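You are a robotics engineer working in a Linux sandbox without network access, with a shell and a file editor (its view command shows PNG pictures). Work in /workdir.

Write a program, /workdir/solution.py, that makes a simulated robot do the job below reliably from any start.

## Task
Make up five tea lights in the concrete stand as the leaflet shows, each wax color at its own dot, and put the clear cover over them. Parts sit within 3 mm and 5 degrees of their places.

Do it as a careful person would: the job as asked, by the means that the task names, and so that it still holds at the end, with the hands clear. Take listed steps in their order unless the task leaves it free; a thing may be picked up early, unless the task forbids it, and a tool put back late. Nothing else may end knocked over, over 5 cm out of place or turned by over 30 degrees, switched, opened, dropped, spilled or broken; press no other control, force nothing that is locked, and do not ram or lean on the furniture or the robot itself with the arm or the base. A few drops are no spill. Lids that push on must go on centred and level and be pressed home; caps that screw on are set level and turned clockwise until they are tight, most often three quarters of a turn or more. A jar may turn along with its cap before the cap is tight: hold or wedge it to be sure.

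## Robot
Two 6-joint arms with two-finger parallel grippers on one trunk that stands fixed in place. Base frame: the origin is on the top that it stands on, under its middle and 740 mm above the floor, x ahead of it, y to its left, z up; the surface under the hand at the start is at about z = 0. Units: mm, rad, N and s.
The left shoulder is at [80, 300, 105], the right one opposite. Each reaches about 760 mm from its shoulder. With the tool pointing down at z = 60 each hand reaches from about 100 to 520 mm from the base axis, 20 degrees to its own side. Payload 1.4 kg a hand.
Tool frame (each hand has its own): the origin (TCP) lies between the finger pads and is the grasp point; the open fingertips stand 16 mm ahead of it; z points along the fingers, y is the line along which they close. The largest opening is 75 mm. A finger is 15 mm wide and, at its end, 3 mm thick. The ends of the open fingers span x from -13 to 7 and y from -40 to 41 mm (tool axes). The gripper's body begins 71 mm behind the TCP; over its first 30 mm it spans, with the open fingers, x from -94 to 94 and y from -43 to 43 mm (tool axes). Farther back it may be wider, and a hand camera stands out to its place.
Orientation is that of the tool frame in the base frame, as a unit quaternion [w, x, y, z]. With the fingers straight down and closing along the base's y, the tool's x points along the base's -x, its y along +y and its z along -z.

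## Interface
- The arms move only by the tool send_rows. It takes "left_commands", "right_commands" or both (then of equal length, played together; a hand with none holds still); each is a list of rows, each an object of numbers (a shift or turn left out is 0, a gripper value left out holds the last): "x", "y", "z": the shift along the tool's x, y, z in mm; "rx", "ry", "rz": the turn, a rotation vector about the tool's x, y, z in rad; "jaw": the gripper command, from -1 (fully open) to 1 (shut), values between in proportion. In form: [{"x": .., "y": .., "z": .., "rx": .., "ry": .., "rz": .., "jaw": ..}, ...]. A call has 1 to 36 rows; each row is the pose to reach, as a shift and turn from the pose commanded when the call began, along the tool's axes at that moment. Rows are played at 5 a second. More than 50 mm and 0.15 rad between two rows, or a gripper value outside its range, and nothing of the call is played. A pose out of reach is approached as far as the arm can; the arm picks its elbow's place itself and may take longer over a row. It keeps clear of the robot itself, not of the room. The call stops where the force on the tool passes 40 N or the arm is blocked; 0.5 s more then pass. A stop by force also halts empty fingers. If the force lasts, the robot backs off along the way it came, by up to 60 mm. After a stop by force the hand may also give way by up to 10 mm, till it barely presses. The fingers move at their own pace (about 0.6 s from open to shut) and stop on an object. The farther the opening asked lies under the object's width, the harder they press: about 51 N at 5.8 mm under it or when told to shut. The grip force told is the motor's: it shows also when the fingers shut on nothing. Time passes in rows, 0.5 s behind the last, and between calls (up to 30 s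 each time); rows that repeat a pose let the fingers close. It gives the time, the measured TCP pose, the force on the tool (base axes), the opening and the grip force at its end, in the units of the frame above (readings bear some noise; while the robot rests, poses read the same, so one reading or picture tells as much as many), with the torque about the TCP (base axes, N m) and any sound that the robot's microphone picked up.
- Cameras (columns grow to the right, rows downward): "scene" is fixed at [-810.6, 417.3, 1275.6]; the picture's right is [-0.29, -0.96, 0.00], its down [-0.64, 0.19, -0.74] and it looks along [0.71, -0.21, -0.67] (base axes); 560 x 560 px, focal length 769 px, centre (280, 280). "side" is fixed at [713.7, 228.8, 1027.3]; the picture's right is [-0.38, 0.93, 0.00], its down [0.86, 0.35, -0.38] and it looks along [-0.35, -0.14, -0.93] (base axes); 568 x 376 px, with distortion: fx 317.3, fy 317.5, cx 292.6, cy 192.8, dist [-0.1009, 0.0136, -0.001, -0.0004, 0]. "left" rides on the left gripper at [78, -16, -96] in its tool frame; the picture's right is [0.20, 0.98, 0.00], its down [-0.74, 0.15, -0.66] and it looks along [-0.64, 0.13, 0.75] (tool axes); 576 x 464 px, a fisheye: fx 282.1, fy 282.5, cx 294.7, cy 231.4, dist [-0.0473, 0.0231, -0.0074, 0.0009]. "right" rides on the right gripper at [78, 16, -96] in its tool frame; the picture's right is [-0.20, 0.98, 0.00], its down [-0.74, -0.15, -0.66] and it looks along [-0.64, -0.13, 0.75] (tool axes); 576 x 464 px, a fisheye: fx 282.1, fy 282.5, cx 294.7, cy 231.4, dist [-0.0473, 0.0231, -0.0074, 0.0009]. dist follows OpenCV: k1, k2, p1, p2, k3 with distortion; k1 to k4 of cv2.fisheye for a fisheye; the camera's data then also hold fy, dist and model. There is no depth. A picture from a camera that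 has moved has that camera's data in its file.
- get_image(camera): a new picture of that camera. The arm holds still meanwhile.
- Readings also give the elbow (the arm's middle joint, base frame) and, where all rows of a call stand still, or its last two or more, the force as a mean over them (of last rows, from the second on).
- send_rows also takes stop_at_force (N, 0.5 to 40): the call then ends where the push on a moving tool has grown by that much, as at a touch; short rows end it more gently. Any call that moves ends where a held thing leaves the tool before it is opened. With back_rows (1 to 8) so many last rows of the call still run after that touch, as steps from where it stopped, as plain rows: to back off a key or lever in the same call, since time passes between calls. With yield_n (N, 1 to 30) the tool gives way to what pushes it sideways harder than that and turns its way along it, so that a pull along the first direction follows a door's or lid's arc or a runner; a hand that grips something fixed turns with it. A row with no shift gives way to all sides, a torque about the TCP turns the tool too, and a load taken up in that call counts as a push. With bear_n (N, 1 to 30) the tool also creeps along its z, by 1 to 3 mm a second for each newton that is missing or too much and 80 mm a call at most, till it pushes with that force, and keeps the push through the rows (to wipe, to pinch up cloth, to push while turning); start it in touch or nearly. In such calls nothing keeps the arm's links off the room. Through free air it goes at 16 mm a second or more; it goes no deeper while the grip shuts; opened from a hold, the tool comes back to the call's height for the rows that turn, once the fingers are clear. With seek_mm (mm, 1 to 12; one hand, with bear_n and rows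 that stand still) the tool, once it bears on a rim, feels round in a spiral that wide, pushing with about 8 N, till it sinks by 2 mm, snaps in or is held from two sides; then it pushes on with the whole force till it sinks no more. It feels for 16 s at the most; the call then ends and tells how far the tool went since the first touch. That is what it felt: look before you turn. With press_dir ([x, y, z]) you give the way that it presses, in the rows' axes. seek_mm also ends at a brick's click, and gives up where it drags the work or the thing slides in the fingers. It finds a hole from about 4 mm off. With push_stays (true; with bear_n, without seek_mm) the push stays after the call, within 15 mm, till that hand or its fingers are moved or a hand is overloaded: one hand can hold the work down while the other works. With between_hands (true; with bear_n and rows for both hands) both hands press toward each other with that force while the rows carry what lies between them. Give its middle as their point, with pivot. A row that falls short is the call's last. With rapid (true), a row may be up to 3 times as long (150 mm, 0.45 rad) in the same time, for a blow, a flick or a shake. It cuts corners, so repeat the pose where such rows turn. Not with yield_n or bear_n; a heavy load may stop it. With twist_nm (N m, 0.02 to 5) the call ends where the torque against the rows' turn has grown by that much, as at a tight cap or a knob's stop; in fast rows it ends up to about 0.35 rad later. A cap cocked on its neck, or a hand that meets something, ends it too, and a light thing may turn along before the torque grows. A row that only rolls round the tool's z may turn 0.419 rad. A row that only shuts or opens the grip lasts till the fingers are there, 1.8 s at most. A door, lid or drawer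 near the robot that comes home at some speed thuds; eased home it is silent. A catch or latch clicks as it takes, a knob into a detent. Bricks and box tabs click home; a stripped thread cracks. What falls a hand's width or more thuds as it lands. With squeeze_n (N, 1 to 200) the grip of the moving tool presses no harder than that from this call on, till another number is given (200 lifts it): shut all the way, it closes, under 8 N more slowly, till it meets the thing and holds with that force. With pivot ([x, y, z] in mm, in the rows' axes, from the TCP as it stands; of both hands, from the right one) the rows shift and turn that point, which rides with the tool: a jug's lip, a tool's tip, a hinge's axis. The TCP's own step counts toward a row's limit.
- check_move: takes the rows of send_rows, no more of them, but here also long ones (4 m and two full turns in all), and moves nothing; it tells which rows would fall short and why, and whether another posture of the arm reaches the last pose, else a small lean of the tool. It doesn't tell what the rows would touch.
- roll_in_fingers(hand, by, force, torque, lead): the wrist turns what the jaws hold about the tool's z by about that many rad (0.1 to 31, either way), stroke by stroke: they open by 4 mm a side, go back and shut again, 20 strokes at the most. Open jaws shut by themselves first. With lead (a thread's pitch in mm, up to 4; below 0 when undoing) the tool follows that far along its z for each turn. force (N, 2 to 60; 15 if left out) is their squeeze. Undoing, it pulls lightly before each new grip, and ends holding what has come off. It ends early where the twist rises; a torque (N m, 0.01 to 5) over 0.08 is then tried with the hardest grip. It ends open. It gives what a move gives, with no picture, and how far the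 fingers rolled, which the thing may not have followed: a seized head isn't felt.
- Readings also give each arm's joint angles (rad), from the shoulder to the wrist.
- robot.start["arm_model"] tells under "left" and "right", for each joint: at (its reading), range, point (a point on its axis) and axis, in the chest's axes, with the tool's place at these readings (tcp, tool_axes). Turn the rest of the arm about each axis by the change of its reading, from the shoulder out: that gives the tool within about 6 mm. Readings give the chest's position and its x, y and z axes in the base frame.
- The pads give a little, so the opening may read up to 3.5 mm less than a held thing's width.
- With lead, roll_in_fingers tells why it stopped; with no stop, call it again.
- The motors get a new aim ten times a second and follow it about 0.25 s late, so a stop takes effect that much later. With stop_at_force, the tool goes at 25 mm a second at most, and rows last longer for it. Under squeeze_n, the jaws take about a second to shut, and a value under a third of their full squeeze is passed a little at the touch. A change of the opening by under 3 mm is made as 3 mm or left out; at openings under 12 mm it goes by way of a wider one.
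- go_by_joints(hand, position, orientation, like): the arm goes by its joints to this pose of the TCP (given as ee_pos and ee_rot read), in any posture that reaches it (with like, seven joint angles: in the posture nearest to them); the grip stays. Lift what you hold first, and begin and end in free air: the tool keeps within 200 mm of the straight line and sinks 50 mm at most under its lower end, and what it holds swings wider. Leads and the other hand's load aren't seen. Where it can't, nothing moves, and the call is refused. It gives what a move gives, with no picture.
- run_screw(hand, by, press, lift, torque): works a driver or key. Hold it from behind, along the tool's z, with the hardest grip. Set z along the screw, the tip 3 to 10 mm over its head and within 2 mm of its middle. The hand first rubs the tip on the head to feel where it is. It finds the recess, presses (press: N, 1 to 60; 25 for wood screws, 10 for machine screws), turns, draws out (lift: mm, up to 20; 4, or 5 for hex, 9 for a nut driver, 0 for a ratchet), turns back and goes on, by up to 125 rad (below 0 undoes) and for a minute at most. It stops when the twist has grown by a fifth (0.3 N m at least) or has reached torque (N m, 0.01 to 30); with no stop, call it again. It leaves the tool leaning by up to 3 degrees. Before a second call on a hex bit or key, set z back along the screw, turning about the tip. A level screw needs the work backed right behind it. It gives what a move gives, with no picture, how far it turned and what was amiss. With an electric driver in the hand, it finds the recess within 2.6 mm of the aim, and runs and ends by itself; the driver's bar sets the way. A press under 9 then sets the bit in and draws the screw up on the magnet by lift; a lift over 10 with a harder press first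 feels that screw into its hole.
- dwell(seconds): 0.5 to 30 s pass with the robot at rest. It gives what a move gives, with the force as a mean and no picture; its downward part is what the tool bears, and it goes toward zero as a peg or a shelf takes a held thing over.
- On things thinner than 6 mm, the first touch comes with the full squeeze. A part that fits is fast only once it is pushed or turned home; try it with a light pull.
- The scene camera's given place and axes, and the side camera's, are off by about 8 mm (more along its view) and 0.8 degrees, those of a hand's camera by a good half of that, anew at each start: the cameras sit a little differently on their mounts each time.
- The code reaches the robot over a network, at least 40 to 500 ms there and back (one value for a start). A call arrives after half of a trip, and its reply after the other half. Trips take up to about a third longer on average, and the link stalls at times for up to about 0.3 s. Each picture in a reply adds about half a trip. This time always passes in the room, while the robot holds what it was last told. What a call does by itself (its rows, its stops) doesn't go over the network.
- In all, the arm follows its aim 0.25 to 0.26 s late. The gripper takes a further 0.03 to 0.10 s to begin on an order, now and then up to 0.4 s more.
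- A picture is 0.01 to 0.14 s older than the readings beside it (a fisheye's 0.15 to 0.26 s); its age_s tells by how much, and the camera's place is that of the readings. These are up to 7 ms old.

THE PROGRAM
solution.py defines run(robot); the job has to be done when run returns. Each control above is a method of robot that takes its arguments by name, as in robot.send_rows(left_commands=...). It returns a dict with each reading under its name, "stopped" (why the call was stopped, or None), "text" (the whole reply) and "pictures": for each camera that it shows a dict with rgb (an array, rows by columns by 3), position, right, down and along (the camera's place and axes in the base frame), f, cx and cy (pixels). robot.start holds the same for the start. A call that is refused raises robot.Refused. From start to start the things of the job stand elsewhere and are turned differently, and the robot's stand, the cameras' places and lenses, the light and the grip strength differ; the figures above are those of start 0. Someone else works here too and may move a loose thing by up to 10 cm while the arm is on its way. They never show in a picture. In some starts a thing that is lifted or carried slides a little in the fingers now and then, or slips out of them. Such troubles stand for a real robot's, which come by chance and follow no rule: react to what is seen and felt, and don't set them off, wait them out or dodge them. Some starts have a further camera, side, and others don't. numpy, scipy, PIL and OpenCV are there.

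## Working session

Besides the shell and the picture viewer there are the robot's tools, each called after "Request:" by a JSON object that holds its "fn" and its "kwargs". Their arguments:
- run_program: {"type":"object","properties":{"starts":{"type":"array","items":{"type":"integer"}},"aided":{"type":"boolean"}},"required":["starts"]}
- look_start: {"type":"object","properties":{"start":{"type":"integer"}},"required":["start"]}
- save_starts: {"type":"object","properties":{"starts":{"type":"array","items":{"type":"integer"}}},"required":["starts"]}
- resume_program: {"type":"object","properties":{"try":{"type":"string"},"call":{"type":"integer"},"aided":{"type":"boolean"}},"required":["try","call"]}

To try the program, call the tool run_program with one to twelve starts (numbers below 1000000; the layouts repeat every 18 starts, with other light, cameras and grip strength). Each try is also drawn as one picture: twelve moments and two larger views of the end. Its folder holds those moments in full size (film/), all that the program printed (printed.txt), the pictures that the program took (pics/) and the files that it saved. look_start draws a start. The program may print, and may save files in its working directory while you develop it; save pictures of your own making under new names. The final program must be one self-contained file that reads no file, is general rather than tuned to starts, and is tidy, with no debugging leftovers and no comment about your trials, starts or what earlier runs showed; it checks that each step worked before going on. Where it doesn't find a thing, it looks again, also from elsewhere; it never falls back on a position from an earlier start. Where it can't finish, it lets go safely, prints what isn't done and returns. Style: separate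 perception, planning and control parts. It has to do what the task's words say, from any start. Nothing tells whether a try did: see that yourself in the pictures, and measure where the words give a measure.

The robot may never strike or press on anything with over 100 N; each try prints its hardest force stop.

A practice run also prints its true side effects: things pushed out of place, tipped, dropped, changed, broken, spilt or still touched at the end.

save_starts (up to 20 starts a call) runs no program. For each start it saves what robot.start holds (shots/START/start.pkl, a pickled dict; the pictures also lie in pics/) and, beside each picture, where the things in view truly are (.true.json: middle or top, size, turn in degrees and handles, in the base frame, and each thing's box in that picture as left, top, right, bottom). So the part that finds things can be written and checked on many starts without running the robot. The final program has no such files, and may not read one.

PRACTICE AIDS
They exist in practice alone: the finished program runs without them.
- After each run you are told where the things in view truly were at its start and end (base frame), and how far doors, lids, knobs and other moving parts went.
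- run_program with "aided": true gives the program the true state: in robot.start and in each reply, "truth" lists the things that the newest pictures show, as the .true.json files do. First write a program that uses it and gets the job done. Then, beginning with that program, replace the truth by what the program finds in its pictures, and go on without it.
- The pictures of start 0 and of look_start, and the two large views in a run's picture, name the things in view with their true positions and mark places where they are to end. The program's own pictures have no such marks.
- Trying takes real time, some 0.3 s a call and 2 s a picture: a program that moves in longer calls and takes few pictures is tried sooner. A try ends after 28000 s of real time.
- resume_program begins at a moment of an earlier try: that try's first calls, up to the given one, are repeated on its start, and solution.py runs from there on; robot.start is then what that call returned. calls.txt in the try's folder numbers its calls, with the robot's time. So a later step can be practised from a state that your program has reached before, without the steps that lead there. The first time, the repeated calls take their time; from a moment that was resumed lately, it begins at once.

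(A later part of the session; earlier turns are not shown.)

```bash
cd /workdir && cat src/s1_geometry.py src/s2_pictures.py
```

```text
"""Make up five tea lights in the concrete stand and put the clear cover over them.

The parts go in as the leaflet shows: cups, wicks, wax blanks, cover. The file has five parts:
geometry, perception, planning, control and the job. Units are mm, rad, N and s. Places are in
the base frame, with the table top at z = 0.
"""
import itertools
from collections import Counter
from dataclasses import dataclass, field
from functools import cache, cached_property

import cv2
import numpy as np
from scipy.ndimage import gaussian_filter1d
from scipy.optimize import linear_sum_assignment
from scipy.spatial.transform import Rotation

# ======================================================================================
# Geometry: sizes, frames, arm kinematics and cameras
# ======================================================================================

HANDS = ("left", "right")
UP = np.array([0.0, 0.0, 1.0])

RADIUS = {"cup": 20.0, "wick": 7.0, "wax": 17.5}
HEIGHT = {"cup": 22.0, "wick": 31.0, "wax": 20.0, "stand": 18.0, "cover": 42.0}
OUTLINE = np.array([126.0, 29.0])  # half length and width of the stand's foot and of the cover
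BLOCK = np.array([123.3, 26.4])  # the same of the raised block that the cover goes over
LEDGE = 8.0  # height of the ledge that the cover rests on
FLOOR = 10.0  # height of the pockets' floors
SEAT_HEIGHT = {"cup": FLOOR, "wick": 12.0, "wax": 13.0, "cover": LEDGE}  # where each part's foot comes to rest
POCKETS = 48.0 * np.arange(-2, 3)
POCKET_RADIUS = 20.8
DOT_RADIUS = 10.5
LEAFLET_WIDTH = 420.0
LEAFLET = np.array([[0.0, -96.5, 0.0], [0.0, 55.0, 265.0], [0.0, 96.5, 0.0]])  # side view: foot, top, rear
POLE = np.array([[0.0, 0.0, 60.0], [-150.0, 0.0, 520.0], [-110.0, 0.0, 640.0]])  # the mast between the arms
HUES = {"pink": 346.0, "yellow": 46.0, "green": 108.0, "blue": 211.0, "purple": 271.0}

ARM_BASE = {"left": np.array([60.0, 300.0, 0.0]), "right": np.array([60.0, -300.0, 0.0])}
UPPER_ARM = 264.0
FOREARM = np.array([-60.0, 0.0, 245.0])
WRIST = 74.0
WRIST_TO_TCP = np.array([44.0, 0.0, 166.3])
JOINT_RANGE = np.array([[-2.3, 2.3], [-1.45, 2.0], [0.27, 2.95], [-1.5, 1.5], [-1.4, 1.4], [-2.0, 2.0]])
FULL_OPENING = 75.0
FINGERTIP = 16.0
# A finger's outline in the tool frame, y counted outward from its pad: back edge, tip, front edge.
FINGER = np.array([[-71.8, 3.5, -56.8], [-7.5, -0.2, 14.7], [3.4, 0.3, 16.2], [4.9, 2.6, 16.7],
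                   [5.0, 7.5, -11.2], [4.5, 23.9, -49.2], [0.6, 27.4, -57.7]])


def turn(axis, angle):
    """Rotation about coordinate axis 0, 1 or 2; the angle may be an array."""
    angle = np.asarray(angle, float)
    rot = np.zeros(angle.shape + (3, 3))
    i, j = (axis + 1) % 3, (axis + 2) % 3
    rot[..., axis, axis] = 1.0
    rot[..., i, i] = rot[..., j, j] = np.cos(angle)
    rot[..., j, i] = np.sin(angle)
    rot[..., i, j] = -rot[..., j, i]
    return rot


def from_rotvec(vector):
    return cv2.Rodrigues(np.asarray(vector, float))[0]


def to_rotvec(rot):
    return Rotation.from_matrix(rot).as_rotvec()


def norm(vectors):
    return np.linalg.norm(vectors, axis=-1)


def unit(vectors):
    return vectors / (norm(vectors)[..., None] + 1e-12)


def wrap(angle, period=2 * np.pi):
    return (angle + period / 2) % period - period / 2


def heading(angle):
    return np.stack([np.cos(angle), np.sin(angle), np.zeros(np.shape(angle))], -1)


def at_height(point, z):
    return np.array([point[0], point[1], z], float)


def bearing(hand, point):
    """Direction and distance of a point from an arm's base."""
    x, y = np.asarray(point)[:2] - ARM_BASE[hand][:2]
    return np.arctan2(y, x), np.hypot(x, y)


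class Pose:
    """A frame: origin p and axes R. `a @ b` chains frames, `a(points)` maps points out of one."""

    def __init__(self, p=(0.0, 0.0, 0.0), R=None):
        self.p = np.array(p, float)
        self.R = np.eye(3) if R is None else R

    def __call__(self, points):
        return np.asarray(points, float) @ self.R.T + self.p

    def __matmul__(self, other):
        return Pose(self(other.p), self.R @ other.R)

    def local(self, points):
        return (np.asarray(points, float) - self.p) @ self.R

    def inverse(self):
        return Pose(-self.p @ self.R, self.R.T)

    def shifted(self, shift):
        return Pose(self.p + shift, self.R)

    def nudged(self, step):
        """Shifted by step[:3] and turned about its origin by step[3:]."""
        return Pose(self.p + step[:3], from_rotvec(step[3:]) @ self.R)

    def __getitem__(self, index):
        return Pose(self.p[index], self.R[index])

    def step_to(self, other):
        return np.r_[other.p - self.p, to_rotvec(other.R @ self.R.T)]

    @property
    def yaw(self):
        return np.arctan2(self.R[1, 0], self.R[0, 0])


def batch(poses):
    return Pose([pose.p for pose in poses], np.array([pose.R for pose in poses]))


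def on_table(x, y, yaw=0.0):
    return Pose((x, y, 0.0), turn(2, yaw))


def tool_axes(yaw, pitch=0.0):
    """Fingers down, closing level and across `yaw`, their tips leaning by `pitch` toward `yaw`."""
    return turn(2, yaw) @ turn(1, np.pi - pitch)


def facing(tool):
    """The `yaw` of tool_axes that a tool pose has."""
    return np.arctan2(-tool.R[0, 1], tool.R[1, 1])


def link_frames(hand, q):
    """Origins and axes at shoulder, elbow, wrist pitch joint, wrist centre and TCP.

    The joints are base, shoulder, elbow, wrist pitch, wrist yaw and roll; q may be a batch.
    """
    q = np.asarray(q, float)
    column = turn(2, q[..., 0])
    upper = column @ turn(1, q[..., 1])
    fore = upper @ turn(1, q[..., 2])
    wrist = fore @ turn(1, q[..., 3])
    tool = wrist @ turn(0, q[..., 4]) @ turn(2, q[..., 5])
    shoulder = ARM_BASE[hand] + column @ [20.0, 0.0, 105.0]
    elbow = shoulder + UPPER_ARM * upper[..., 2]
    pitch_joint = elbow + fore @ FOREARM
    centre = pitch_joint + WRIST * wrist[..., 2]
    tcp = centre + tool @ WRIST_TO_TCP
    return (shoulder, elbow, pitch_joint, centre, tcp), (upper, fore, wrist, wrist, tool)


def forward(hand, q):
    origins, axes = link_frames(hand, q)
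    return Pose(origins[-1], axes[-1])


def inverse(hand, pose):
    """Joint angles for a TCP pose or a batch of them, elbow up. Out of reach, the elbow comes out straight."""
    x, y, z = np.moveaxis(pose.p - pose.R @ WRIST_TO_TCP - ARM_BASE[hand], -1, 0)
    base = np.arctan2(y, x)
    axes = turn(2, -base) @ pose.R
    side = -np.arcsin(np.clip(axes[..., 1, 2], -1.0, 1.0))
    slope = np.arctan2(axes[..., 0, 2], axes[..., 2, 2]) % (2 * np.pi)
    rest = turn(0, -side) @ turn(1, -slope) @ axes
    out = np.hypot(x, y) - 20.0 - WRIST * np.sin(slope)
    rise = z - 105.0 - WRIST * np.cos(slope)
    fore = norm(FOREARM)
    bend = np.arccos(np.clip((out**2 + rise**2 - UPPER_ARM**2 - fore**2) / (2 * UPPER_ARM * fore), -1.0, 1.0))
    shoulder = np.arctan2(out, rise) - np.arctan2(fore * np.sin(bend), UPPER_ARM + fore * np.cos(bend))
    elbow = bend + np.arctan2(-FOREARM[0], FOREARM[2])
    roll = np.arctan2(rest[..., 1, 0], rest[..., 0, 0])
    return np.stack([base, shoulder, elbow, slope - shoulder - elbow, side, roll], -1)


def joint_margin(q):
    return np.minimum(q - JOINT_RANGE[:, 0], JOINT_RANGE[:, 1] - q).min(-1)


def gravity_torques(hand, q):
    """Rough weight torques (N m) on shoulder, elbow, wrist pitch and wrist yaw."""
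    (shoulder, elbow, pitch_joint, centre, _), (upper, _, wrist, _, tool) = link_frames(hand, q)
    masses = [(1.5, (shoulder + elbow) / 2), (1.0, (elbow + pitch_joint) / 2), (0.9, centre),
              (0.6, centre + 70.0 * tool[..., 2])]
    joints = [(shoulder, upper[..., 1]), (elbow, upper[..., 1]), (pitch_joint, upper[..., 1]), (centre, wrist[..., 0])]
    torques = []
    for first, (origin, axis) in enumerate(joints):
        lever = sum(mass * (place - origin) for mass, place in masses[first:])
        torques.append(9.81e-3 * (lever[..., 0] * axis[..., 1] - lever[..., 1] * axis[..., 0]))
    return np.stack(torques, -1)


def arm_spheres(hand, q):
    """Centres and radii of spheres that cover the arm from the shoulder to the gripper's neck."""
    (shoulder, elbow, pitch_joint, centre, _), (_, fore, wrist, _, tool) = link_frames(hand, q)
    knuckle = elbow + FOREARM[0] * fore[..., 0]
    spheres = [(shoulder + t * (elbow - shoulder), 42.0) for t in np.linspace(0.2, 1.0, 5)]
    spheres += [(knuckle + t * (pitch_joint - knuckle), 42.0) for t in np.linspace(0.0, 1.0, 6)]
    spheres += [(centre - 58.0 * wrist[..., 0], 42.0), (centre, 40.0), (centre + 45.0 * tool[..., 2], 38.0)]
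    return np.stack([place for place, _ in spheres], -2), np.array([radius for _, radius in spheres])


def gripper_spheres(hand, opening):
    """Centres (tool frame) and radii of spheres that cover fingers, gripper body and camera."""
    finger = [(3, 1.5, 14, 2), (-6, 1.5, 14, 2), (2, 2.5, 6, 3), (-12, 2.5, 6, 3), (1, 4, -4, 4), (-10, 4, -4, 4),
              (-20, 4, -4, 4), (-2, 7, -17, 7), (-15, 7, -17, 7), (-29, 7, -17, 7), (-6, 11, -35, 11),
              (-25, 10, -36, 10), (-46, 9, -36, 9), (-8, 15, -56, 15), (-35, 14, -56, 14), (-62, 14, -57, 13),
              (-82, 14, -58, 13)]
    spheres = [(x, sign * (y + opening / 2), z, r) for sign in (-1, 1) for x, y, z, r in finger]
    spheres += [(x, y, -78, 22) for x in (-76, -44, -12) for y in (-26, 26)] + [(-82, 0, -98, 22)]
    side = -16.0 if hand == "left" else 16.0
    spheres += [(84, side, -103, 19), (55, 0.8 * side, -110, 10), (25, 0.6 * side, -116, 10)]
    spheres = np.array(spheres, float)
    return spheres[:, :3], spheres[:, 3]


def column_spheres(hand):
    return ARM_BASE[hand] + np.outer([30.0, 70.0, 105.0], UP), np.array([40.0, 40.0, 48.0])


def robot_spheres(hand, q, column=True):
    """Centres and radii of spheres that cover a whole arm with its open hand, and its column."""
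    centres, radii = gripper_spheres(hand, FULL_OPENING)
    parts = [arm_spheres(hand, q), (forward(hand, q)(centres), radii)] + [column_spheres(hand)] * column
    return tuple(np.concatenate(some) for some in zip(*parts))


def mast_spheres():
    centres = np.vstack([np.linspace(POLE[0], POLE[1], 16), np.linspace(POLE[1], POLE[2], 5), 20.0 * UP])
    return centres, np.r_[np.full(len(centres) - 1, 40.0), 56.0]


def leaflet_distance(local):
    """Distance of points, given in the leaflet's frame, from the wedge that it fills."""
    foot, top, rear = LEAFLET
    front, back = (unit(np.cross([1.0, 0.0, 0.0], b - a)) for a, b in ((foot, top), (top, rear)))
    section = np.max([(local - foot) @ front, (local - rear) @ back, local[..., 2] - top[2], foot[1] - local[..., 1]], 0)
    return box_distance(np.stack([np.abs(local[..., 0]) - LEAFLET_WIDTH / 2, section], -1))


def box_distance(excess):
    """Signed distance from a box, given by how far a point lies beyond each pair of its faces."""
    return norm(np.maximum(excess, 0.0)) + np.minimum(excess.max(-1), 0.0)


class Camera:
    """A pinhole, radially distorted or fisheye camera at a pose."""

    def __init__(self, picture, pose=None):
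        if pose is None:
            left, _, right = np.linalg.svd(np.array([picture["right"], picture["down"], picture["along"]], float).T)
            pose = Pose(picture["position"], left @ right)
        self.pose = pose
        self.focal = np.array([picture["f"], picture.get("fy", picture["f"])], float)
        self.centre = np.array([picture["cx"], picture["cy"]], float)
        self.fisheye = picture.get("model") == "fisheye"
        self.dist = np.array(picture.get("dist", np.zeros(5)), float)
        if self.fisheye:
            self.focal, self.centre = self.focal + 0.45, self.centre + [0.85, 0.55]  # for where edges show in pixels

    def at(self, pose):
        moved = object.__new__(Camera)
        moved.__dict__.update(self.__dict__, pose=pose)
        return moved

    def _stretch(self, square):
        k = self.dist
        return 1 + square * (k[0] + square * (k[1] + square * (k[2] + square * k[3])))

    def pixels(self, local):
        """Pixels of points given in the camera's own frame."""
        x, y, z = local[..., 0], local[..., 1], local[..., 2]
        if self.fisheye:
            off = np.hypot(x, y) + 1e-9
            angle = np.minimum(np.arctan2(off, z), 1.8)
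            scale = angle * self._stretch(angle**2) / off
            return np.stack([x * scale, y * scale], -1) * self.focal + self.centre
        z = np.maximum(z, 1e-3)
        x, y, k = x / z, y / z, self.dist
        square = np.minimum(x * x + y * y, 2.0)
        scale = 1 + square * (k[0] + square * (k[1] + square * k[4]))
        return np.stack([x * scale + 2 * k[2] * x * y + k[3] * (square + 2 * x * x),
                         y * scale + 2 * k[3] * x * y + k[2] * (square + 2 * y * y)], -1) * self.focal + self.centre

    def project(self, points):
        return self.pixels(self.pose.local(points))

    def rays(self, pixels):
        """Unit directions of the fisheye camera's pixels."""
        flat = (np.asarray(pixels, float) - self.centre) / self.focal
        bent = norm(flat) + 1e-9
        angle = bent
        for _ in range(6):
            angle = bent / self._stretch(angle**2)
        return np.concatenate([flat * (np.sin(angle) / bent)[..., None], np.cos(angle)[..., None]], -1) @ self.pose.R.T

    def on_plane(self, pixels, z):
        rays = self.rays(pixels)
        return self.pose.p + rays * ((z - self.pose.p[2]) / np.minimum(rays[..., 2], -1e-3))[..., None]
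from s1_geometry import *  # dev
# ======================================================================================
# Perception, part 1: pictures
# ======================================================================================

FISHEYE_RADIUS = 301.0


def polyline(corners, step, closed=False):
    """Points about `step` apart along a line through the corners."""
    corners = np.asarray(corners, float)
    ends = np.roll(corners, -1, 0) if closed else corners[1:]
    return np.vstack([np.linspace(a, b, int(norm(b - a) / step) + 2)[:-1] for a, b in zip(corners, ends)])


def grid(*axes):
    return np.stack(np.meshgrid(*axes, indexing="ij"), -1)


class View:
    """A picture, its camera and a mask of the pixels that aren't known to be hidden."""

    def __init__(self, picture, camera):
        self.raw = picture["rgb"]
        self.camera = camera
        self.clear = np.zeros(self.raw.shape[:2], np.uint8)
        self.clear[2:-2, 2:-2] = 1
        if camera.fisheye:
            rows, columns = np.indices(self.clear.shape)
            self.clear[np.hypot(columns - camera.centre[0], rows - camera.centre[1]) > FISHEYE_RADIUS] = 0

    def through(self, pose):
        """The same view, with the camera's pose given in another frame."""
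        view = object.__new__(View)
        view.__dict__.update(self.__dict__, layers=self.layers, camera=self.camera.at(pose))
        return view

    def hide_polygon(self, points, margin):
        corners = np.clip(self.camera.project(points), -3000, 3000).round().astype(np.int32)
        cv2.fillPoly(self.clear, [corners], 0)
        cv2.polylines(self.clear, [corners], True, 0, 2 * margin)

    def hide_hull(self, points, margin):
        self.hide_polygon(points[cv2.convexHull(self.camera.project(points).astype(np.float32), returnPoints=False).ravel()], margin)

    def hide_spheres(self, centres, radii):
        local = self.camera.pose.local(centres)
        for place, pixel, radius in zip(local, self.camera.pixels(local), radii):
            if place[2] > 20.0 and norm(place) > 1.5 * radius:
                size = 1.1 * self.camera.focal[0] * radius / (norm(place) if self.camera.fisheye else place[2])
                cv2.circle(self.clear, (int(pixel[0]), int(pixel[1])), int(size), 0, -1)

    def hide_leaflet(self, pose, margin):
        foot, top, _ = LEAFLET + [0.0, -margin, 0.0]
        side = np.array([LEAFLET_WIDTH / 2 + margin, 0.0, 0.0])
        points = pose(polyline([foot - side, foot + side, top + side, top - side], 15.0, True))
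        local = self.camera.pose.local(points)
        if (local[:, 2] > -0.2 * norm(local)).sum() > 2:
            self.hide_polygon(points[local[:, 2] > -0.2 * norm(local)], 2)

    def hide_gripper(self, tool, opening, margin=3):
        """Masks the fingers and body of the hand that carries the camera."""
        for side in (-1, 1):
            finger = (FINGER + [0.0, opening / 2, 0.0]) * [1, side, 1]
            foot = [[0.0, side * (opening / 2 + 27.0), -75.0], [0.0, side * (opening / 2 - 2.0), -75.0]]
            self.hide_polygon(tool(polyline(np.vstack([finger, foot]), 15.0, True)), margin)
        body = [[-90, -52, -54], [-90, 52, -54], [8, 70, -58], [20, 90, -110], [30, 0, -190], [20, -90, -110], [8, -70, -58]]
        self.hide_polygon(tool(polyline(body, 15.0, True)), margin)

    def colours(self, pixels, image=None):
        pixels = np.asarray(pixels, np.float32)
        image = self.rgb if image is None else image
        flat = pixels.reshape(-1, 2)
        width = 1024
        padded = np.zeros(((len(flat) // width + 1) * width, 2), np.float32)
        padded[:len(flat)] = flat
        padded = padded.reshape(-1, width, 2)
        found = cv2.remap(image, padded, None, cv2.INTER_LINEAR).reshape((-1,) + image.shape[2:])
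        return found[:len(flat)].reshape(pixels.shape[:-1] + image.shape[2:])

    def shows(self, points):
        """Which points lie ahead of the camera and in clear parts of the picture."""
        local = self.camera.pose.local(points)
        return (self.colours(self.camera.pixels(local), self.clear) > 0) & (local[..., 2] > 1.0)

    def shed(self):
        """Frees the memory of the derived images."""
        for name in ("rgb", "balanced", "layers", "slopes"):
            self.__dict__.pop(name, None)

    @cached_property
    def rgb(self):
        return self.raw.astype(np.float32)

    @cached_property
    def well_clear(self):
        return cv2.erode(self.clear, np.ones((35, 35), np.uint8))

    @cached_property
    def table_colour(self):
        points = grid(np.arange(0.0, 750.0, 12.0), np.arange(-350.0, 560.0, 12.0), [0.0]).reshape(-1, 3)
        colours = self.colours(self.camera.project(points[self.shows(points)]))
        grey = colours[(np.ptp(colours, axis=1) < 0.25 * colours.max(1)) & (colours.min(1) > 25.0)]
        return np.median(grey, 0) if len(grey) > 20 else np.full(3, 70.0)

    @cached_property
    def balanced(self):
        """The picture with the grey table made neutral."""
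        return self.rgb * (self.table_colour.mean() / self.table_colour).astype(np.float32)

    @cached_property
    def layers(self):
        """Brightness and colourfulness."""
        return np.dstack([self.balanced.mean(2), np.ptp(self.balanced, axis=2)])

    @cached_property
    def slopes(self):
        """Gradients of the layers, flattened so that faint edges count nearly like strong ones."""
        rows, columns = np.gradient(cv2.GaussianBlur(self.layers, (0, 0), 1.1), axis=(0, 1))
        faint = 0.4 + 0.015 * cv2.GaussianBlur(self.layers[..., 0], (0, 0), 3.0)[..., None]
        size = (np.hypot(rows, columns) + faint) / np.maximum(self.clear[..., None], 1e-6)
        return np.dstack([columns / size, rows / size])[..., [0, 2, 1, 3]].astype(np.float32)


def find_leaflet(views, robot_points, guess=None):
    """Pose of the leaning leaflet, an obstacle: where its face best covers the paper in the views."""
    foot, top, _ = LEAFLET
    across, up = grid(np.linspace(-0.6, 0.6, 24), np.linspace(-0.13, 1.13, 19)).reshape(-1, 2).T
    sheet = foot + up[:, None] * (top - foot) + across[:, None] * [LEAFLET_WIDTH, 0.0, 0.0]
    weights = np.where((np.abs(across) < 0.5) & (np.abs(up - 0.5) < 0.5), 1.0, -0.5)
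    facing = unit(np.cross([1.0, 0.0, 0.0], top - foot))
    papers = []
    for view in views:
        relative = view.rgb / view.table_colour
        paper = (relative.min(2) > 1.45) & (np.ptp(relative, axis=2) < 0.3 * relative.max(2))
        paper = cv2.morphologyEx(paper.astype(np.uint8), cv2.MORPH_CLOSE, np.ones((7, 7), np.uint8))
        papers.append(cv2.GaussianBlur((paper - 0.55).astype(np.float32) * view.clear, (0, 0), 2.0))

    def scores(places, every=1):
        axes, origins = turn(2, places[:, 2]), places[:, None] * [1, 1, 0]
        points = sheet[::every] @ axes.transpose(0, 2, 1) + origins
        total = -50.0 * (leaflet_distance((robot_points - origins) @ axes).min(1) < 0.0)
        for view, paper in zip(views, papers):
            local = view.camera.pose.local(points)
            slant = (unit(view.camera.pose.p - points) * (axes @ facing)[:, None]).sum(-1)
            seen = view.colours(view.camera.pixels(local), paper) * (local[..., 2] > 1.0)
            total += (seen * np.sqrt(np.clip(slant, 0.0, 1.0))) @ weights[::every] * every
        return total

    if guess is None:
        places = grid(np.arange(150.0, 900.0, 30.0), np.arange(-690.0, 700.0, 30.0), np.arange(0.0, 6.2, 0.2)).reshape(-1, 3)
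        faces_work = (heading(places[:, 2] - np.pi / 2)[:, :2] * unit([300.0, 100.0] - places[:, :2])).sum(1) > 0.4
        places = places[faces_work]
        best = places[np.argsort(np.concatenate([scores(some, 5) for some in np.array_split(places, 20)]))[-12:]]
    else:
        best = np.array([[guess.p[0], guess.p[1], guess.yaw]])
    for step in (16.0, 16.0, 8.0, 8.0, 4.0, 4.0, 2.0):
        nearby = best[:, None] + grid(*[[-1, 0, 1]] * 3).reshape(-1, 3) * [step, step, step / 200.0]
        found = scores(nearby.reshape(-1, 3)).reshape(len(best), -1)
        best = nearby[np.arange(len(best)), found.argmax(1)]
    return on_table(*best[found.max(1).argmax()])
```

```bash
cd /workdir && cat src/s3_edges.py src/s3_find.py
```

```text
from s2_pictures import *  # dev
# ======================================================================================
# Perception, part 2: outlines of the parts, and their fit to the edges in a picture
# ======================================================================================

BRIGHT, DARK, COLOURED, SHINY = range(4)  # how the inner side of an edge differs from the outer; shiny: in any way


@dataclass
class Outline:
    """Points on edges, in a thing's own frame. Seen from the camera, the inner side is on their left."""
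    points: np.ndarray
    tangents: np.ndarray
    look: np.ndarray
    group: np.ndarray

    def __add__(self, other):
        return Outline(np.vstack([self.points, other.points]), np.vstack([self.tangents, other.tangents]),
                       np.r_[self.look, other.look], np.r_[self.group, other.group + self.group.max(initial=0) + 1])

    def __getitem__(self, chosen):
        return Outline(self.points[chosen], self.tangents[chosen], self.look[chosen], self.group[chosen])

    def __len__(self):
        return len(self.points)


def circle(centre, radius, look, count=40):
    angles = np.arange(count) * 2 * np.pi / count
    return Outline(centre + radius * heading(angles), heading(angles + np.pi / 2), np.full(count, look), np.zeros(count, int))


def lines(starts, ends, look, step, inset=2.0):
    """Straight edges, each a group of its own, leaving out `inset` at their ends."""
    outline = circle(UP, 0.0, look, 0)
    for start, end in zip(np.asarray(starts, float), np.asarray(ends, float)):
        length = norm(end - start)
        if length > 2 * inset:
            count = int((length - 2 * inset) / step) + 1
            points = start + np.outer(inset + (np.arange(count) + 0.5) * (length - 2 * inset) / count, unit(end - start))
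            outline += Outline(points, np.tile(unit(end - start), (count, 1)), np.full(count, look), np.zeros(count, int))
    return outline


def rectangle(half, z):
    return np.c_[np.array([[1, 1], [-1, 1], [-1, -1], [1, -1]]) * half, np.full(4, z)]


def unhidden(outline, eye, cylinders):
    """The part of an outline that no upright cylinder (x, y, top, radius) hides."""
    seen = np.ones(len(outline), bool)
    start = outline.points
    for *centre, top, radius in cylinders:
        way = ((eye - start) * (top - start[:, 2:]) / (eye[2] - start[:, 2:]))[:, :2]
        share = np.clip(((centre - start[:, :2]) * way).sum(1) / ((way**2).sum(1) + 1e-9), 0.0, 1.0)
        seen &= (start[:, 2] >= top) | (norm(start[:, :2] + share[:, None] * way - centre) > radius)
    return outline[seen]


def part_outline(kind, eye, seated=False):
    """The telling edges of a cup, wick or wax blank, where their rounded rims show them."""
    if kind == "cup":
        return circle(21.5 * UP, 20.5, SHINY)
    if kind == "wick":
        return unhidden(circle(0.6 * UP, 7.1, BRIGHT, 24), eye, [(0.0, 0.0, HEIGHT[kind], 2.0)])
    upper, lower = circle(18.8 * UP, 17.95, COLOURED), circle(UP, 17.7, COLOURED)
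    facing = unit(lower.points[:, :2]) @ eye[:2] - RADIUS[kind]
    if seated:
        return upper[facing < 0.0]
    return upper[facing < 0.0] + lower[facing > 0.0] + circle(19.35 * UP, 2.0, DARK, 12)


def stand_outline(eye, filled):
    """The stand's edges, and those of its pockets, of which some may be `filled`."""
    block, ledge, foot = rectangle(BLOCK, HEIGHT["stand"]), rectangle(OUTLINE - 0.3, LEDGE - 0.3), rectangle(OUTLINE, 0.3)
    outline = circle(UP, 0.0, BRIGHT, 0)
    for k in range(4):
        outward = unit(np.cross(block[k] - block[k - 1], UP))
        lean = (eye - block[k]) @ outward / (eye[2] - block[k, 2])
        step = 3.0 if k % 2 == 0 else 4.5
        if lean < 0.05:
            rim = block if lean < -0.3 else ledge
            outline += lines([rim[k - 1]], [rim[k]], BRIGHT, step)
        elif lean > 0.2:
            outline += lines([block[k - 1]], [block[k]], BRIGHT, step) + lines([foot[k - 1]], [foot[k]], SHINY, 2 * step)
    for along, level in zip(POCKETS, filled):
        outline += circle([along, 0.0, HEIGHT["stand"] - 1.0], POCKET_RADIUS, DARK, 24)
        if not level:
            dot = circle([along, 0.0, FLOOR], DOT_RADIUS, COLOURED, 20)
            at_rim = dot.points + (eye - dot.points) * (HEIGHT["stand"] - FLOOR) / (eye[2] - FLOOR)
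            outline += dot[norm(at_rim[:, :2] - [along, 0.0]) < POCKET_RADIUS - 2.5]
    cups = [(along, 0.0, FLOOR + HEIGHT["cup"], RADIUS["cup"] + 0.7) for along, level in zip(POCKETS, filled) if level]
    return unhidden(outline, eye, cups)


def cover_outline(eye):
    """The clear cover shows sharp edges only where a wall faces the camera."""
    top = rectangle(OUTLINE - 0.3, HEIGHT["cover"])
    near = [k for k in range(4) if (eye - top[k]) @ unit(np.cross(top[k] - top[k - 1], UP)) > 0.12 * (eye[2] - top[k, 2])]
    return lines(np.roll(top, 1, 0)[near], top[near], BRIGHT, 3.0, 4.0)


def finger_outline(opening):
    one, other = ((FINGER + [0.0, opening / 2, 0.0]) * [1, side, 1] for side in (-1, 1))
    one[0], other[0] = (0.7 * finger[0] + 0.3 * finger[1] for finger in (one, other))
    return lines(one[:-1], one[1:], DARK, 3.5, 0.9) + lines(other[1:], other[:-1], DARK, 3.5, 0.9)


@dataclass
class Fit:
    """A fitted pose, the edges that bear it out, and the shares of the outline seen and borne out."""
    pose: Pose
    outline: Outline
    pixels: np.ndarray
    normals: np.ndarray
    seen: float
    support: float


def projected(view, outline, pose):
    """An outline's pixels, its outward normals there and how the pixels move as the pose is nudged."""
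    points = pose(outline.points)
    pixels = view.camera.project(points)
    shifts = np.stack([view.camera.project(points + 0.01 * axis) - pixels for axis in np.eye(3)], -1) / 0.01
    along = (shifts @ (outline.tangents @ pose.R.T)[..., None])[..., 0]
    turns = np.cross((points - pose.p)[:, None], shifts)
    return pixels, unit(along[:, ::-1] * [-1.0, 1.0]), np.concatenate([shifts, turns], -1)


def edge_strength(look, brightening, colouring):
    """How well the rise of brightness and of colourfulness, outward across an edge, suits its look."""
    shiny = np.maximum(np.maximum(-brightening, 0.7 * brightening), -colouring)
    return np.select([look == BRIGHT, look == DARK, look == COLOURED], [-brightening, brightening, -colouring], shiny)


def search(view, outline, pose, reach, swing=0.0):
    """The pose, shifted level by up to `reach` and turned by up to `swing`, that suits the edges best."""
    outline = outline[::len(outline) // 160 + 1]
    pixels, normals, moves = projected(view, outline, pose)
    steps = [np.linspace(-limit, limit, 2 * min(int(limit * np.median(norm(moves[..., k])) / 1.6 + 0.9), most) + 1)
             for k, limit, most in ((0, reach, 25), (1, reach, 25), (5, swing, 8))]
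    steps = grid(*steps).reshape(-1, 3)
    shifted = pixels + np.einsum("npk,sk->snp", moves[..., [0, 1, 5]], steps)

    def strengths(outward):
        slopes = view.colours(shifted + outward * normals, view.slopes)
        return edge_strength(outline.look, (slopes[..., :2] * normals).sum(-1), (slopes[..., 2:] * normals).sum(-1))

    scores = strengths(0.0).mean(1) - 0.06 * (steps[:, :2] ** 2).sum(1) / reach**2
    if (outline.look == SHINY).all():
        scores -= 0.7 * strengths(4.0).mean(1)
    x, y, yaw = steps[scores.argmax()]
    return pose.nudged(np.array([x, y, 0.0, 0.0, 0.0, yaw]))


def edge_offsets(view, outline, pixels, normals, reach):
    """How far along each normal the strongest fitting edge (of shiny things, the outermost) lies, and which are distinct."""
    offsets = np.arange(-reach - 2.0, reach + 2.01, 0.5)
    along = np.linspace(-0.8, 0.8, 3)[:, None, None, None] * normals[:, None, ::-1] * [-1.0, 1.0]
    layers = view.colours(pixels[:, None] + offsets[:, None] * normals[:, None] + along, view.layers).mean(0)
    rise = gaussian_filter1d(layers, 1.5, axis=1, order=1)[:, 3:-3] * 2.0
    strength = edge_strength(outline.look[:, None], rise[..., 0], rise[..., 1])
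    least = 0.8 + 0.02 * layers[..., 0].mean(1)
    inner = strength[:, 1:-1]
    crests = (inner >= np.maximum(strength[:, :-2], strength[:, 2:])) & (inner > np.maximum(least, 0.3 * inner.max(1))[:, None])
    outermost = (crests * np.arange(inner.shape[1])).argmax(1)
    rows, peak = np.arange(len(pixels)), np.where(outline.look == SHINY, outermost, inner.argmax(1)) + 1
    before, at, after = (strength[rows, peak + k] for k in (-1, 0, 1))
    distinct = (at >= np.maximum(before, after)) & (at > least)
    between = np.clip(0.25 * (before - after) / (before - 2 * at + after - 1e-6), -0.5, 0.5)
    return offsets[peak + 3] + between, distinct


def fit(view, outline, pose, spread, reaches=(3.0, 2.0, 1.5)):
    """Fits a pose that is near already; `spread` tells how free its three shifts and three turns are."""
    whole = max(len(outline), 1)
    outline = outline[view.shows(pose(outline.points))]
    if len(outline) < 6:
        return Fit(pose, outline[:0], np.zeros((0, 2)), np.zeros((0, 2)), 0.0, 0.0)
    step = np.zeros(6)
    for reach in reaches:
        pixels, normals, moves = projected(view, outline, pose.nudged(step))
        offsets, distinct = edge_offsets(view, outline, pixels, normals, reach)
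        slopes = np.einsum("np,npk->nk", normals, moves)
        change = np.zeros(6)
        for scale in (reach / 2, reach / 3, 0.5):
            weights = distinct / (1 + ((offsets - slopes @ change) / scale) ** 2) / 0.7**2
            change = np.linalg.solve(slopes.T @ (slopes * weights[:, None]) + np.diag(1 / np.square(spread)),
                                     slopes.T @ (weights * offsets) - step / np.square(spread))
        step = step + change
    good = distinct & (np.abs(offsets - slopes @ change) < 1.0)
    return Fit(pose.nudged(step), outline[good], (pixels + offsets[:, None] * normals)[good], normals[good],
               len(outline) / whole, good.mean())


def fit_fingers(view, tool, opening):
    """Fits the hand's own fingers, which show how its camera sits on it."""
    outline = finger_outline(opening)
    fits = [fit(view, outline, search(view, outline, tool.shifted(rise * UP), 14.0), [5.0] * 3 + [0.007] * 3)
            for rise in np.arange(-16.0, 16.1, 2.0)]
    return max(fits, key=lambda found: found.support)
from s3_edges import *  # dev
# ======================================================================================
# Perception, part 3: where in a picture there may be parts
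# ======================================================================================


def hue_of(colours):
    """Hue in degrees and saturation."""
    hsv = cv2.cvtColor(np.asarray(colours, np.float32).reshape(-1, 1, 3), cv2.COLOR_RGB2HSV).reshape(np.shape(colours))
    return hsv[..., 0], hsv[..., 1]


def colour_votes(view, centre, radius):
    """How much a level ring looks like each wax colour, and whether it plainly has one of them.

    Shade shifts the hues, so it counts little.
    """
    points = circle(centre, radius, BRIGHT, 16).points
    points = points[view.shows(points)]
    if len(points) < 4:
        return np.zeros(len(HUES)), False
    colours = view.colours(view.camera.project(points), view.balanced)
    hue, saturation = hue_of(colours)
    likeness = (saturation[:, None] > 0.17) * np.exp(-(wrap(hue[:, None] - list(HUES.values()), 360.0) / 25.0) ** 2)
    light = np.minimum(colours.max(-1) / (2.0 * view.table_colour.mean()), 1.0)
    return light**2 @ likeness / 16, (likeness > 0.45).mean(0).max() > 0.7


def is_grey(view, points, darkest):
    """Which points look like the table."""
    colours = view.colours(view.camera.project(points), view.balanced) / view.table_colour.mean()
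    return (np.ptp(colours, axis=-1) < 0.25 * colours.max(-1)) & (colours.min(-1) > darkest) & (colours.max(-1) < 1.7)


def shows_well(view, camera, points):
    """Where small things would be found, by a camera that has the view's clear parts."""
    local = camera.pose.local(points)
    near = (norm(local) < 370.0) & (camera.pose.p[2] > 0.48 * norm(local)) & (local[..., 2] > 0.0)
    return near & (view.colours(camera.pixels(local), view.well_clear) > 0)


def overhead(view, height, step, centre=None, half=330.0):
    """A level grid of points, their pixels, and which of them the view shows from well above."""
    eye = view.camera.pose.p
    centre = eye if centre is None else centre
    points = grid(*(np.arange(-half, half, step, dtype=np.float32) + np.float32(middle) for middle in centre[:2]), [height])[:, :, 0]
    local = view.camera.pose.local(points)
    pixels = view.camera.pixels(local)
    steep = eye[2] - height > 0.36 * norm(local)
    return points, pixels, steep & (local[..., 2] > 1.0) & (view.colours(pixels, view.clear) > 0)


def peaks(scores, least, apart):
    return (scores > least) & (scores >= cv2.dilate(scores, np.ones((apart, apart), np.uint8)))


def ring_places(view, kind):
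    """Places where a bright circle of a cup's rim or a wick's disc may be."""
    step, height = (1.6, HEIGHT["cup"]) if kind == "cup" else (1.1, 0.6)
    points, pixels, shown = overhead(view, height, step, half=260 * step)
    brightness = cv2.GaussianBlur(view.colours(pixels, view.layers)[..., 0], (0, 0), 0.8)
    slopes = np.dstack(np.gradient(brightness))
    slopes *= (shown / (norm(slopes) + 0.4 + 0.02 * brightness))[..., None]
    offsets = grid(*[np.arange(-16, 17) * step] * 2)
    ring = np.exp(-((norm(offsets) - RADIUS[kind] - 0.5) / step) ** 2)
    scores = -sum(cv2.filter2D(slopes[..., k], -1, ring * unit(offsets)[..., k] / ring.sum()) for k in range(2))
    return points[peaks(scores, 0.3, 11)] * [1, 1, 0]


def wax_places(view):
    """Places of coloured patches that are about as large as a wax blank."""
    hue, saturation = hue_of(cv2.GaussianBlur(view.balanced, (0, 0), 1.0))
    places = []
    for value in HUES.values():
        mask = (np.abs(wrap(hue - value, 360.0)) < 18.0) & (saturation > 0.2) & (view.layers[..., 1] > 14.0) & (view.clear > 0)
        _, _, stats, centres = cv2.connectedComponentsWithStats(mask.astype(np.uint8))
        for area, centre in zip(stats[1:, cv2.CC_STAT_AREA], centres[1:]):
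            place = view.camera.on_plane(centre, HEIGHT["wax"] / 2)
            distance = norm(place - view.camera.pose.p)
            if distance < 480.0 and 14.0 < np.sqrt(area / np.pi) * distance / view.camera.focal[0] < 26.0:
                places.append(at_height(place, 0.0))
    return places


def stem_contrast(view, pose):
    """How much a wick's stem stands out from what is beside it, or None where the view can't tell."""
    stem = pose(np.outer(np.arange(6.0, 29.0, 1.5), UP))
    pixels = view.camera.project(stem)
    off_disc = norm(view.camera.on_plane(pixels, pose.p[2]) - pose.p) > RADIUS["wick"] + 2.0
    chosen = off_disc & view.shows(stem)
    if chosen.sum() < 4:
        return None
    across = unit(pixels[-1] - pixels[0])[::-1] * [-1.0, 1.0]
    width = 1.5 + 2.0 * view.camera.focal[0] / norm(pose.p - view.camera.pose.p)
    offsets = np.arange(-2.0, 2.1, 0.5)[:, None] + [-width, 0.0, width]
    light = view.colours(pixels[chosen] + offsets[..., None, None] * across, view.layers)[..., 0]
    return np.median(light[:, 1] / np.maximum(light[:, 0], light[:, 2]), 1).max() - 1.0


def best_slab(points, evidence, step):
    """Pose and score of the stand-sized rectangle that best stands out in a map of evidence."""
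    size = evidence.shape[0]
    inner, outer = (tuple(int(2 * (half + rim) / step) // 2 * 2 + 1 for half in OUTLINE[::-1]) for rim in (-2.0, 14.0))
    best = (-np.inf, None)
    for yaw in np.arange(0.0, 180.0, 3.0):
        turned = cv2.getRotationMatrix2D((size / 2, size / 2), -yaw, 1.0)
        image = cv2.warpAffine(evidence.astype(np.float32), turned, (size, size))
        within, around = (cv2.boxFilter(image, -1, box, normalize=False, borderType=cv2.BORDER_CONSTANT) for box in (inner, outer))
        scores = within / np.prod(inner) - (around - within) / (np.prod(outer) - np.prod(inner))
        _, score, _, cell = cv2.minMaxLoc(scores)
        if score > best[0]:
            column, row = cv2.invertAffineTransform(turned) @ [*cell, 1.0]
            best = (score, on_table(*(points[0, 0, :2] + step * np.array([row, column])), np.radians(yaw)))
    return best[::-1]


def stand_place(view):
    """The likeliest pose of the pale stand in a view."""
    points, pixels, shown = overhead(view, HEIGHT["stand"] - 2.0, 3.0, half=420.0)
    pale = view.colours(pixels, view.balanced).max(-1) / view.table_colour.mean()
    return best_slab(points, shown * np.clip((pale - 1.45) * 3.0, -1.0, 1.0), 3.0)


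def cover_place(views, centre, half):
    """The likeliest pose of the cover, by the blue-green tint that it gives the table in several views."""
    total = weight = 0.0
    for view in views:
        points, pixels, shown = overhead(view, HEIGHT["cover"] / 2, 3.0, centre, half)
        colours = view.colours(pixels, cv2.GaussianBlur(view.raw.astype(np.float32), (0, 0), 1.5)) + 4.0
        tint = np.log(colours[..., 1:].mean(-1) / colours[..., 0])
        light = colours.mean(-1) / view.table_colour.mean()
        shown &= (light > 0.5) & (light < 1.8) & (np.ptp(colours, axis=-1) < 0.25 * colours.max(-1))
        if shown.sum() > 500:
            nearness = shown * (200.0 / norm(points - view.camera.pose.p)) ** 2
            total = total + nearness * np.clip((tint - np.median(tint[shown])) / 0.04, -0.5, 1.0)
            weight = weight + nearness
    if np.isscalar(total):
        return None, 0.0
    return best_slab(points, total / (weight + 0.1), 3.0)
```

```bash
cd /workdir && cat src/s4_estimate.py src/s5_sight.py
```

```text
from s3_find import *  # dev
# ======================================================================================
# Perception, part 4: where the hands and the things truly are
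# ======================================================================================

# An arm's errors, in this order: joint offsets, sag per N m of weight, play of the base joint, shift and
# tilt of the arm's footing, the camera's seat on the gripper, and joint errors that pass as the arm moves on.
OFFSET, SAG, PLAY, FOOTING, SEAT, PASSING = (slice(*ends) for ends in itertools.pairwise((0, 6, 10, 11, 16, 22, 28)))
DEGREE = np.pi / 180
USUAL_ERRORS = DEGREE * np.r_[0.0, 0.35, -0.55, 0.0, 0.0, 0.0, 0.04, 0.15, 0.63, 0.7, 0.12, 0.0, 0.0, 0.0, 0.0, -1.0, [0.0] * 12]
ERROR_SPREAD = np.r_[DEGREE * np.r_[0.6, 0.5, 0.6, 2.0, 2.0, 2.6, 0.05, 0.08, 0.16, 0.4, 0.04],
                     7.5, 3.5, 3.0, [0.25 * DEGREE] * 2, [4.5] * 3, [0.35 * DEGREE] * 3,
                     DEGREE * np.r_[0.08, 0.03, 0.03, 0.11, 0.07, 0.06]]


@dataclass(eq=False)
class Thing:
    """A part of the job. Its x, y and yaw are kept by the estimate, counted from the stand if it sits in that."""
    kind: str
    state: np.ndarray
    estimate: object = field(repr=False)
    stand: object = None
    votes: np.ndarray = field(default_factory=lambda: np.zeros(len(HUES)))  # for each wax colour
    hits: float = 0.0  # how well it has been seen; a look from 200 mm counts one
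    misses: int = 0  # how many of the latest looks lacked it

    @property
    def states(self):
        return np.r_[self.state, self.stand.state] if self.stand else self.state

    @property
    def lift(self):
        return SEAT_HEIGHT[self.kind] * UP if self.stand else 0.0 * UP

    @property
    def pose(self):
        own = on_table(*self.estimate.mean[self.state]).shifted(self.lift)
        return self.stand.pose @ own if self.stand else own

    @property
    def place(self):
        return self.pose.p


class Estimate:
    """Extended Kalman filter over both arms' errors and the places of things, fed by hand cameras."""

    def __init__(self, readings, cameras):
        self.mean = np.tile(USUAL_ERRORS, 2)
        self.covariance = np.diag(np.tile(ERROR_SPREAD, 2) ** 2)
        self.errors = {hand: np.arange(len(USUAL_ERRORS)) + k * len(USUAL_ERRORS) for k, hand in enumerate(HANDS)}
        self.lenses = cameras
        self.mounts = {hand: readings[hand].inverse() @ cameras[hand].pose for hand in HANDS}
        self.q = {hand: inverse(hand, readings[hand]) for hand in HANDS}
        self.slack = dict.fromkeys(HANDS, 0.0)

    def follow(self, hand, reading):
        """Takes a new reading of the TCP."""
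        q = inverse(hand, reading)
        self.recall(hand, q, np.clip(self.slack[hand] + (q[0] - self.q[hand][0]) / USUAL_ERRORS[PLAY][0], -1.0, 1.0))

    def recall(self, hand, q, slack):
        """Puts the arm in a posture; what was known of the passing errors fades with the change."""
        change = q - self.q[hand]
        self.q[hand], self.slack[hand] = q, slack
        self._fade(hand, np.exp(-np.abs(change) / 0.05 - norm(change) / 0.5))

    def shake(self, hand, sideways):
        """Allows for the joints having been shaken, which leaves the base joint in the middle of its play."""
        self.slack[hand] *= not sideways
        self._fade(hand, np.full(6, 0.85) if sideways else np.array([0.99, 0.85, 0.85, 0.85, 0.99, 0.99]))

    def _fade(self, hand, kept):
        passing = self.errors[hand][PASSING]
        self.mean[passing] *= kept
        self.covariance[passing] *= kept[:, None]
        self.covariance[:, passing] *= kept
        self.covariance[passing, passing] += (1 - kept**2) * ERROR_SPREAD[PASSING] ** 2

    def _joint_errors(self, hand, q, slack, errors):
        total = errors[..., OFFSET] + errors[..., PASSING] + np.zeros_like(q)
        total[..., 1:5] += errors[..., SAG] * gravity_torques(hand, q)
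        total[..., :1] -= errors[..., PLAY] * slack
        return total

    @staticmethod
    def _footing(hand, errors):
        """The pose that takes the arm from where it is said to stand to where it does."""
        shift, tilt = errors[..., FOOTING][..., :3], errors[..., FOOTING][..., 3:]
        axes = turn(0, tilt[..., 0]) @ turn(1, tilt[..., 1])
        return Pose(shift + ARM_BASE[hand] - axes @ ARM_BASE[hand], axes)

    def joints(self, hand):
        q = self.q[hand]
        return q + self._joint_errors(hand, q, self.slack[hand], self.mean[self.errors[hand]])

    def tool(self, hand):
        return self._footing(hand, self.mean[self.errors[hand]]) @ forward(hand, self.joints(hand))

    def seat(self, hand):
        """The camera's pose in the tool frame."""
        return self.mounts[hand].nudged(self.mean[self.errors[hand][SEAT]])

    def camera(self, hand):
        return self.lenses[hand].at(self.tool(hand) @ self.seat(hand))

    def angles_for(self, hand, pose):
        """What the joints will read when the TCP is truly at the pose, or at each of a batch of poses."""
        errors = self.mean[self.errors[hand]]
        footing = self._footing(hand, errors)
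        q = wanted = inverse(hand, Pose(footing.local(pose.p), footing.R.T @ pose.R))
        for _ in range(2):
            q = wanted - self._joint_errors(hand, q, 0.0, errors)
        return q

    def reading_for(self, hand, pose):
        return forward(hand, self.angles_for(hand, pose))

    def add(self, kind, pose, spread=40.0):
        size = len(self.mean)
        self.mean = np.r_[self.mean, pose.p[:2], pose.yaw]
        self.covariance = np.pad(self.covariance, (0, 3))
        thing = Thing(kind, np.arange(size, size + 3), self)
        self.loosen(thing, spread)
        return thing

    def loosen(self, thing, spread, pose=None):
        """Allows for a thing having moved, to about `pose` if that is given."""
        if pose is not None:
            self.mean[thing.state] = *pose.p[:2], pose.yaw
        self.covariance[thing.state, thing.state] += np.array([spread, spread, spread / 150.0]) ** 2

    def _pixels(self, hand, points, states):
        """Pixels of points for a batch of states: the arm's errors, then the thing's states if they are its points."""
        errors, places = states[:, :len(USUAL_ERRORS)], states[:, len(USUAL_ERRORS):]
        if places.size:
            q = self.q[hand]
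            origins, axes = link_frames(hand, q + self._joint_errors(hand, q, self.slack[hand], errors))
            for place in np.split(places, places.shape[1] // 3, 1):
                points = points @ turn(2, place[:, 2]).transpose(0, 2, 1) + place[:, None] * [1, 1, 0]
            footing = self._footing(hand, errors)
            points = ((points - footing.p[:, None]) @ footing.R - origins[-1][:, None]) @ axes[-1]
        mount, seats = self.mounts[hand], errors[:, SEAT]
        local = (points - mount.p - seats[:, None, :3]) @ (Rotation.from_rotvec(seats[:, 3:]).as_matrix() @ mount.R)
        return self.lenses[hand].pixels(local)

    def doubt(self, hand, thing):
        """By how many pixels a thing may be off the place where the camera expects it (one deviation)."""
        used = np.r_[self.errors[hand], thing.states]
        pixels = self._pixels(hand, thing.lift[None], self.mean[used] + 1e-5 * np.eye(len(used) + 1, len(used), -1))
        slopes = (pixels[1:, 0] - pixels[0, 0]) / 1e-5
        return np.sqrt(np.linalg.eigvalsh(slopes.T @ self.covariance[np.ix_(used, used)] @ slopes)[-1])

    def sight(self, hand, thing, found, blur=0.3, gate=4.5):
        """Takes in the edges of a thing (None: the hand's own fingers) unless they are over `gate` deviations off.

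        Each group of edges may be off as a whole by `blur` pixels. Returns whether they were taken in.
        """
        used, points = self.errors[hand], found.outline.points
        if thing is not None:
            used, points = np.r_[used, thing.states], points + thing.lift
        together = found.outline.group[:, None] == found.outline.group
        noise = 0.4**2 * np.eye(len(points)) + blur**2 * together * (1.0 + found.normals @ found.normals.T)
        state = prior = self.mean[used]
        for _ in range(3):
            pixels = self._pixels(hand, points, state + 1e-5 * np.eye(len(used) + 1, len(used), -1))
            misses = ((found.pixels - pixels) * found.normals).sum(-1)
            slopes = (misses[0] - misses[1:]).T / 1e-5
            surprise = misses[0] - slopes @ (prior - state)
            shared = self.covariance[:, used] @ slopes.T
            gain = np.linalg.solve(slopes @ shared[used] + noise, np.c_[shared.T, surprise]).T
            gain, pull = gain[:-1], gain[-1]
            state = prior + gain[used] @ surprise
        if pull @ slopes @ shared[used] @ pull > gate**2:
            return False
        self.mean += gain @ surprise
        self.covariance -= gain @ shared.T
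        self.covariance = (self.covariance + self.covariance.T) / 2
        return True
from s5_scene import *  # dev
# ======================================================================================
# Perception, part 6: parts in the fingers and in the stand
# ======================================================================================

PADS = Pose(R=turn(0, np.pi / 2))  # takes the tool frame to one in which the pads lie level
SLIP_FREEDOM = [4.0, 4.0, 0.4, 0.01, 0.01, 0.15]


@dataclass(eq=False)
class Load:
    """A part in the fingers. Its foot's pose is kept in the frame of the hand's camera."""
    kind: str
    seen: Pose

    def fit(self, view, seat, reach, swing):
        """Fits a round part that may have slid between the pads. The fit's pose is in the camera's frame."""
        view = view.through(PADS @ seat)
        pose = view.camera.pose @ self.seen
        pose = search(view, part_outline(self.kind, pose.local(view.camera.pose.p)), pose, reach, swing)
        found = fit(view, part_outline(self.kind, pose.local(view.camera.pose.p)), pose, SLIP_FREEDOM)
        found.pose = view.camera.pose.inverse() @ found.pose
        return found

    def hide(self, view):
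        """Masks the part in a view of its hand's camera."""
        if self.kind in RADIUS:
            foot = circle(0.0 * UP, RADIUS[self.kind] + 1.0, BRIGHT, 24).points
            top = foot * (0.2 if self.kind == "wick" else 1.0) + HEIGHT[self.kind] * UP
            view.hide_hull((view.camera.pose @ self.seen)(np.vstack([foot, top])), 3)
```

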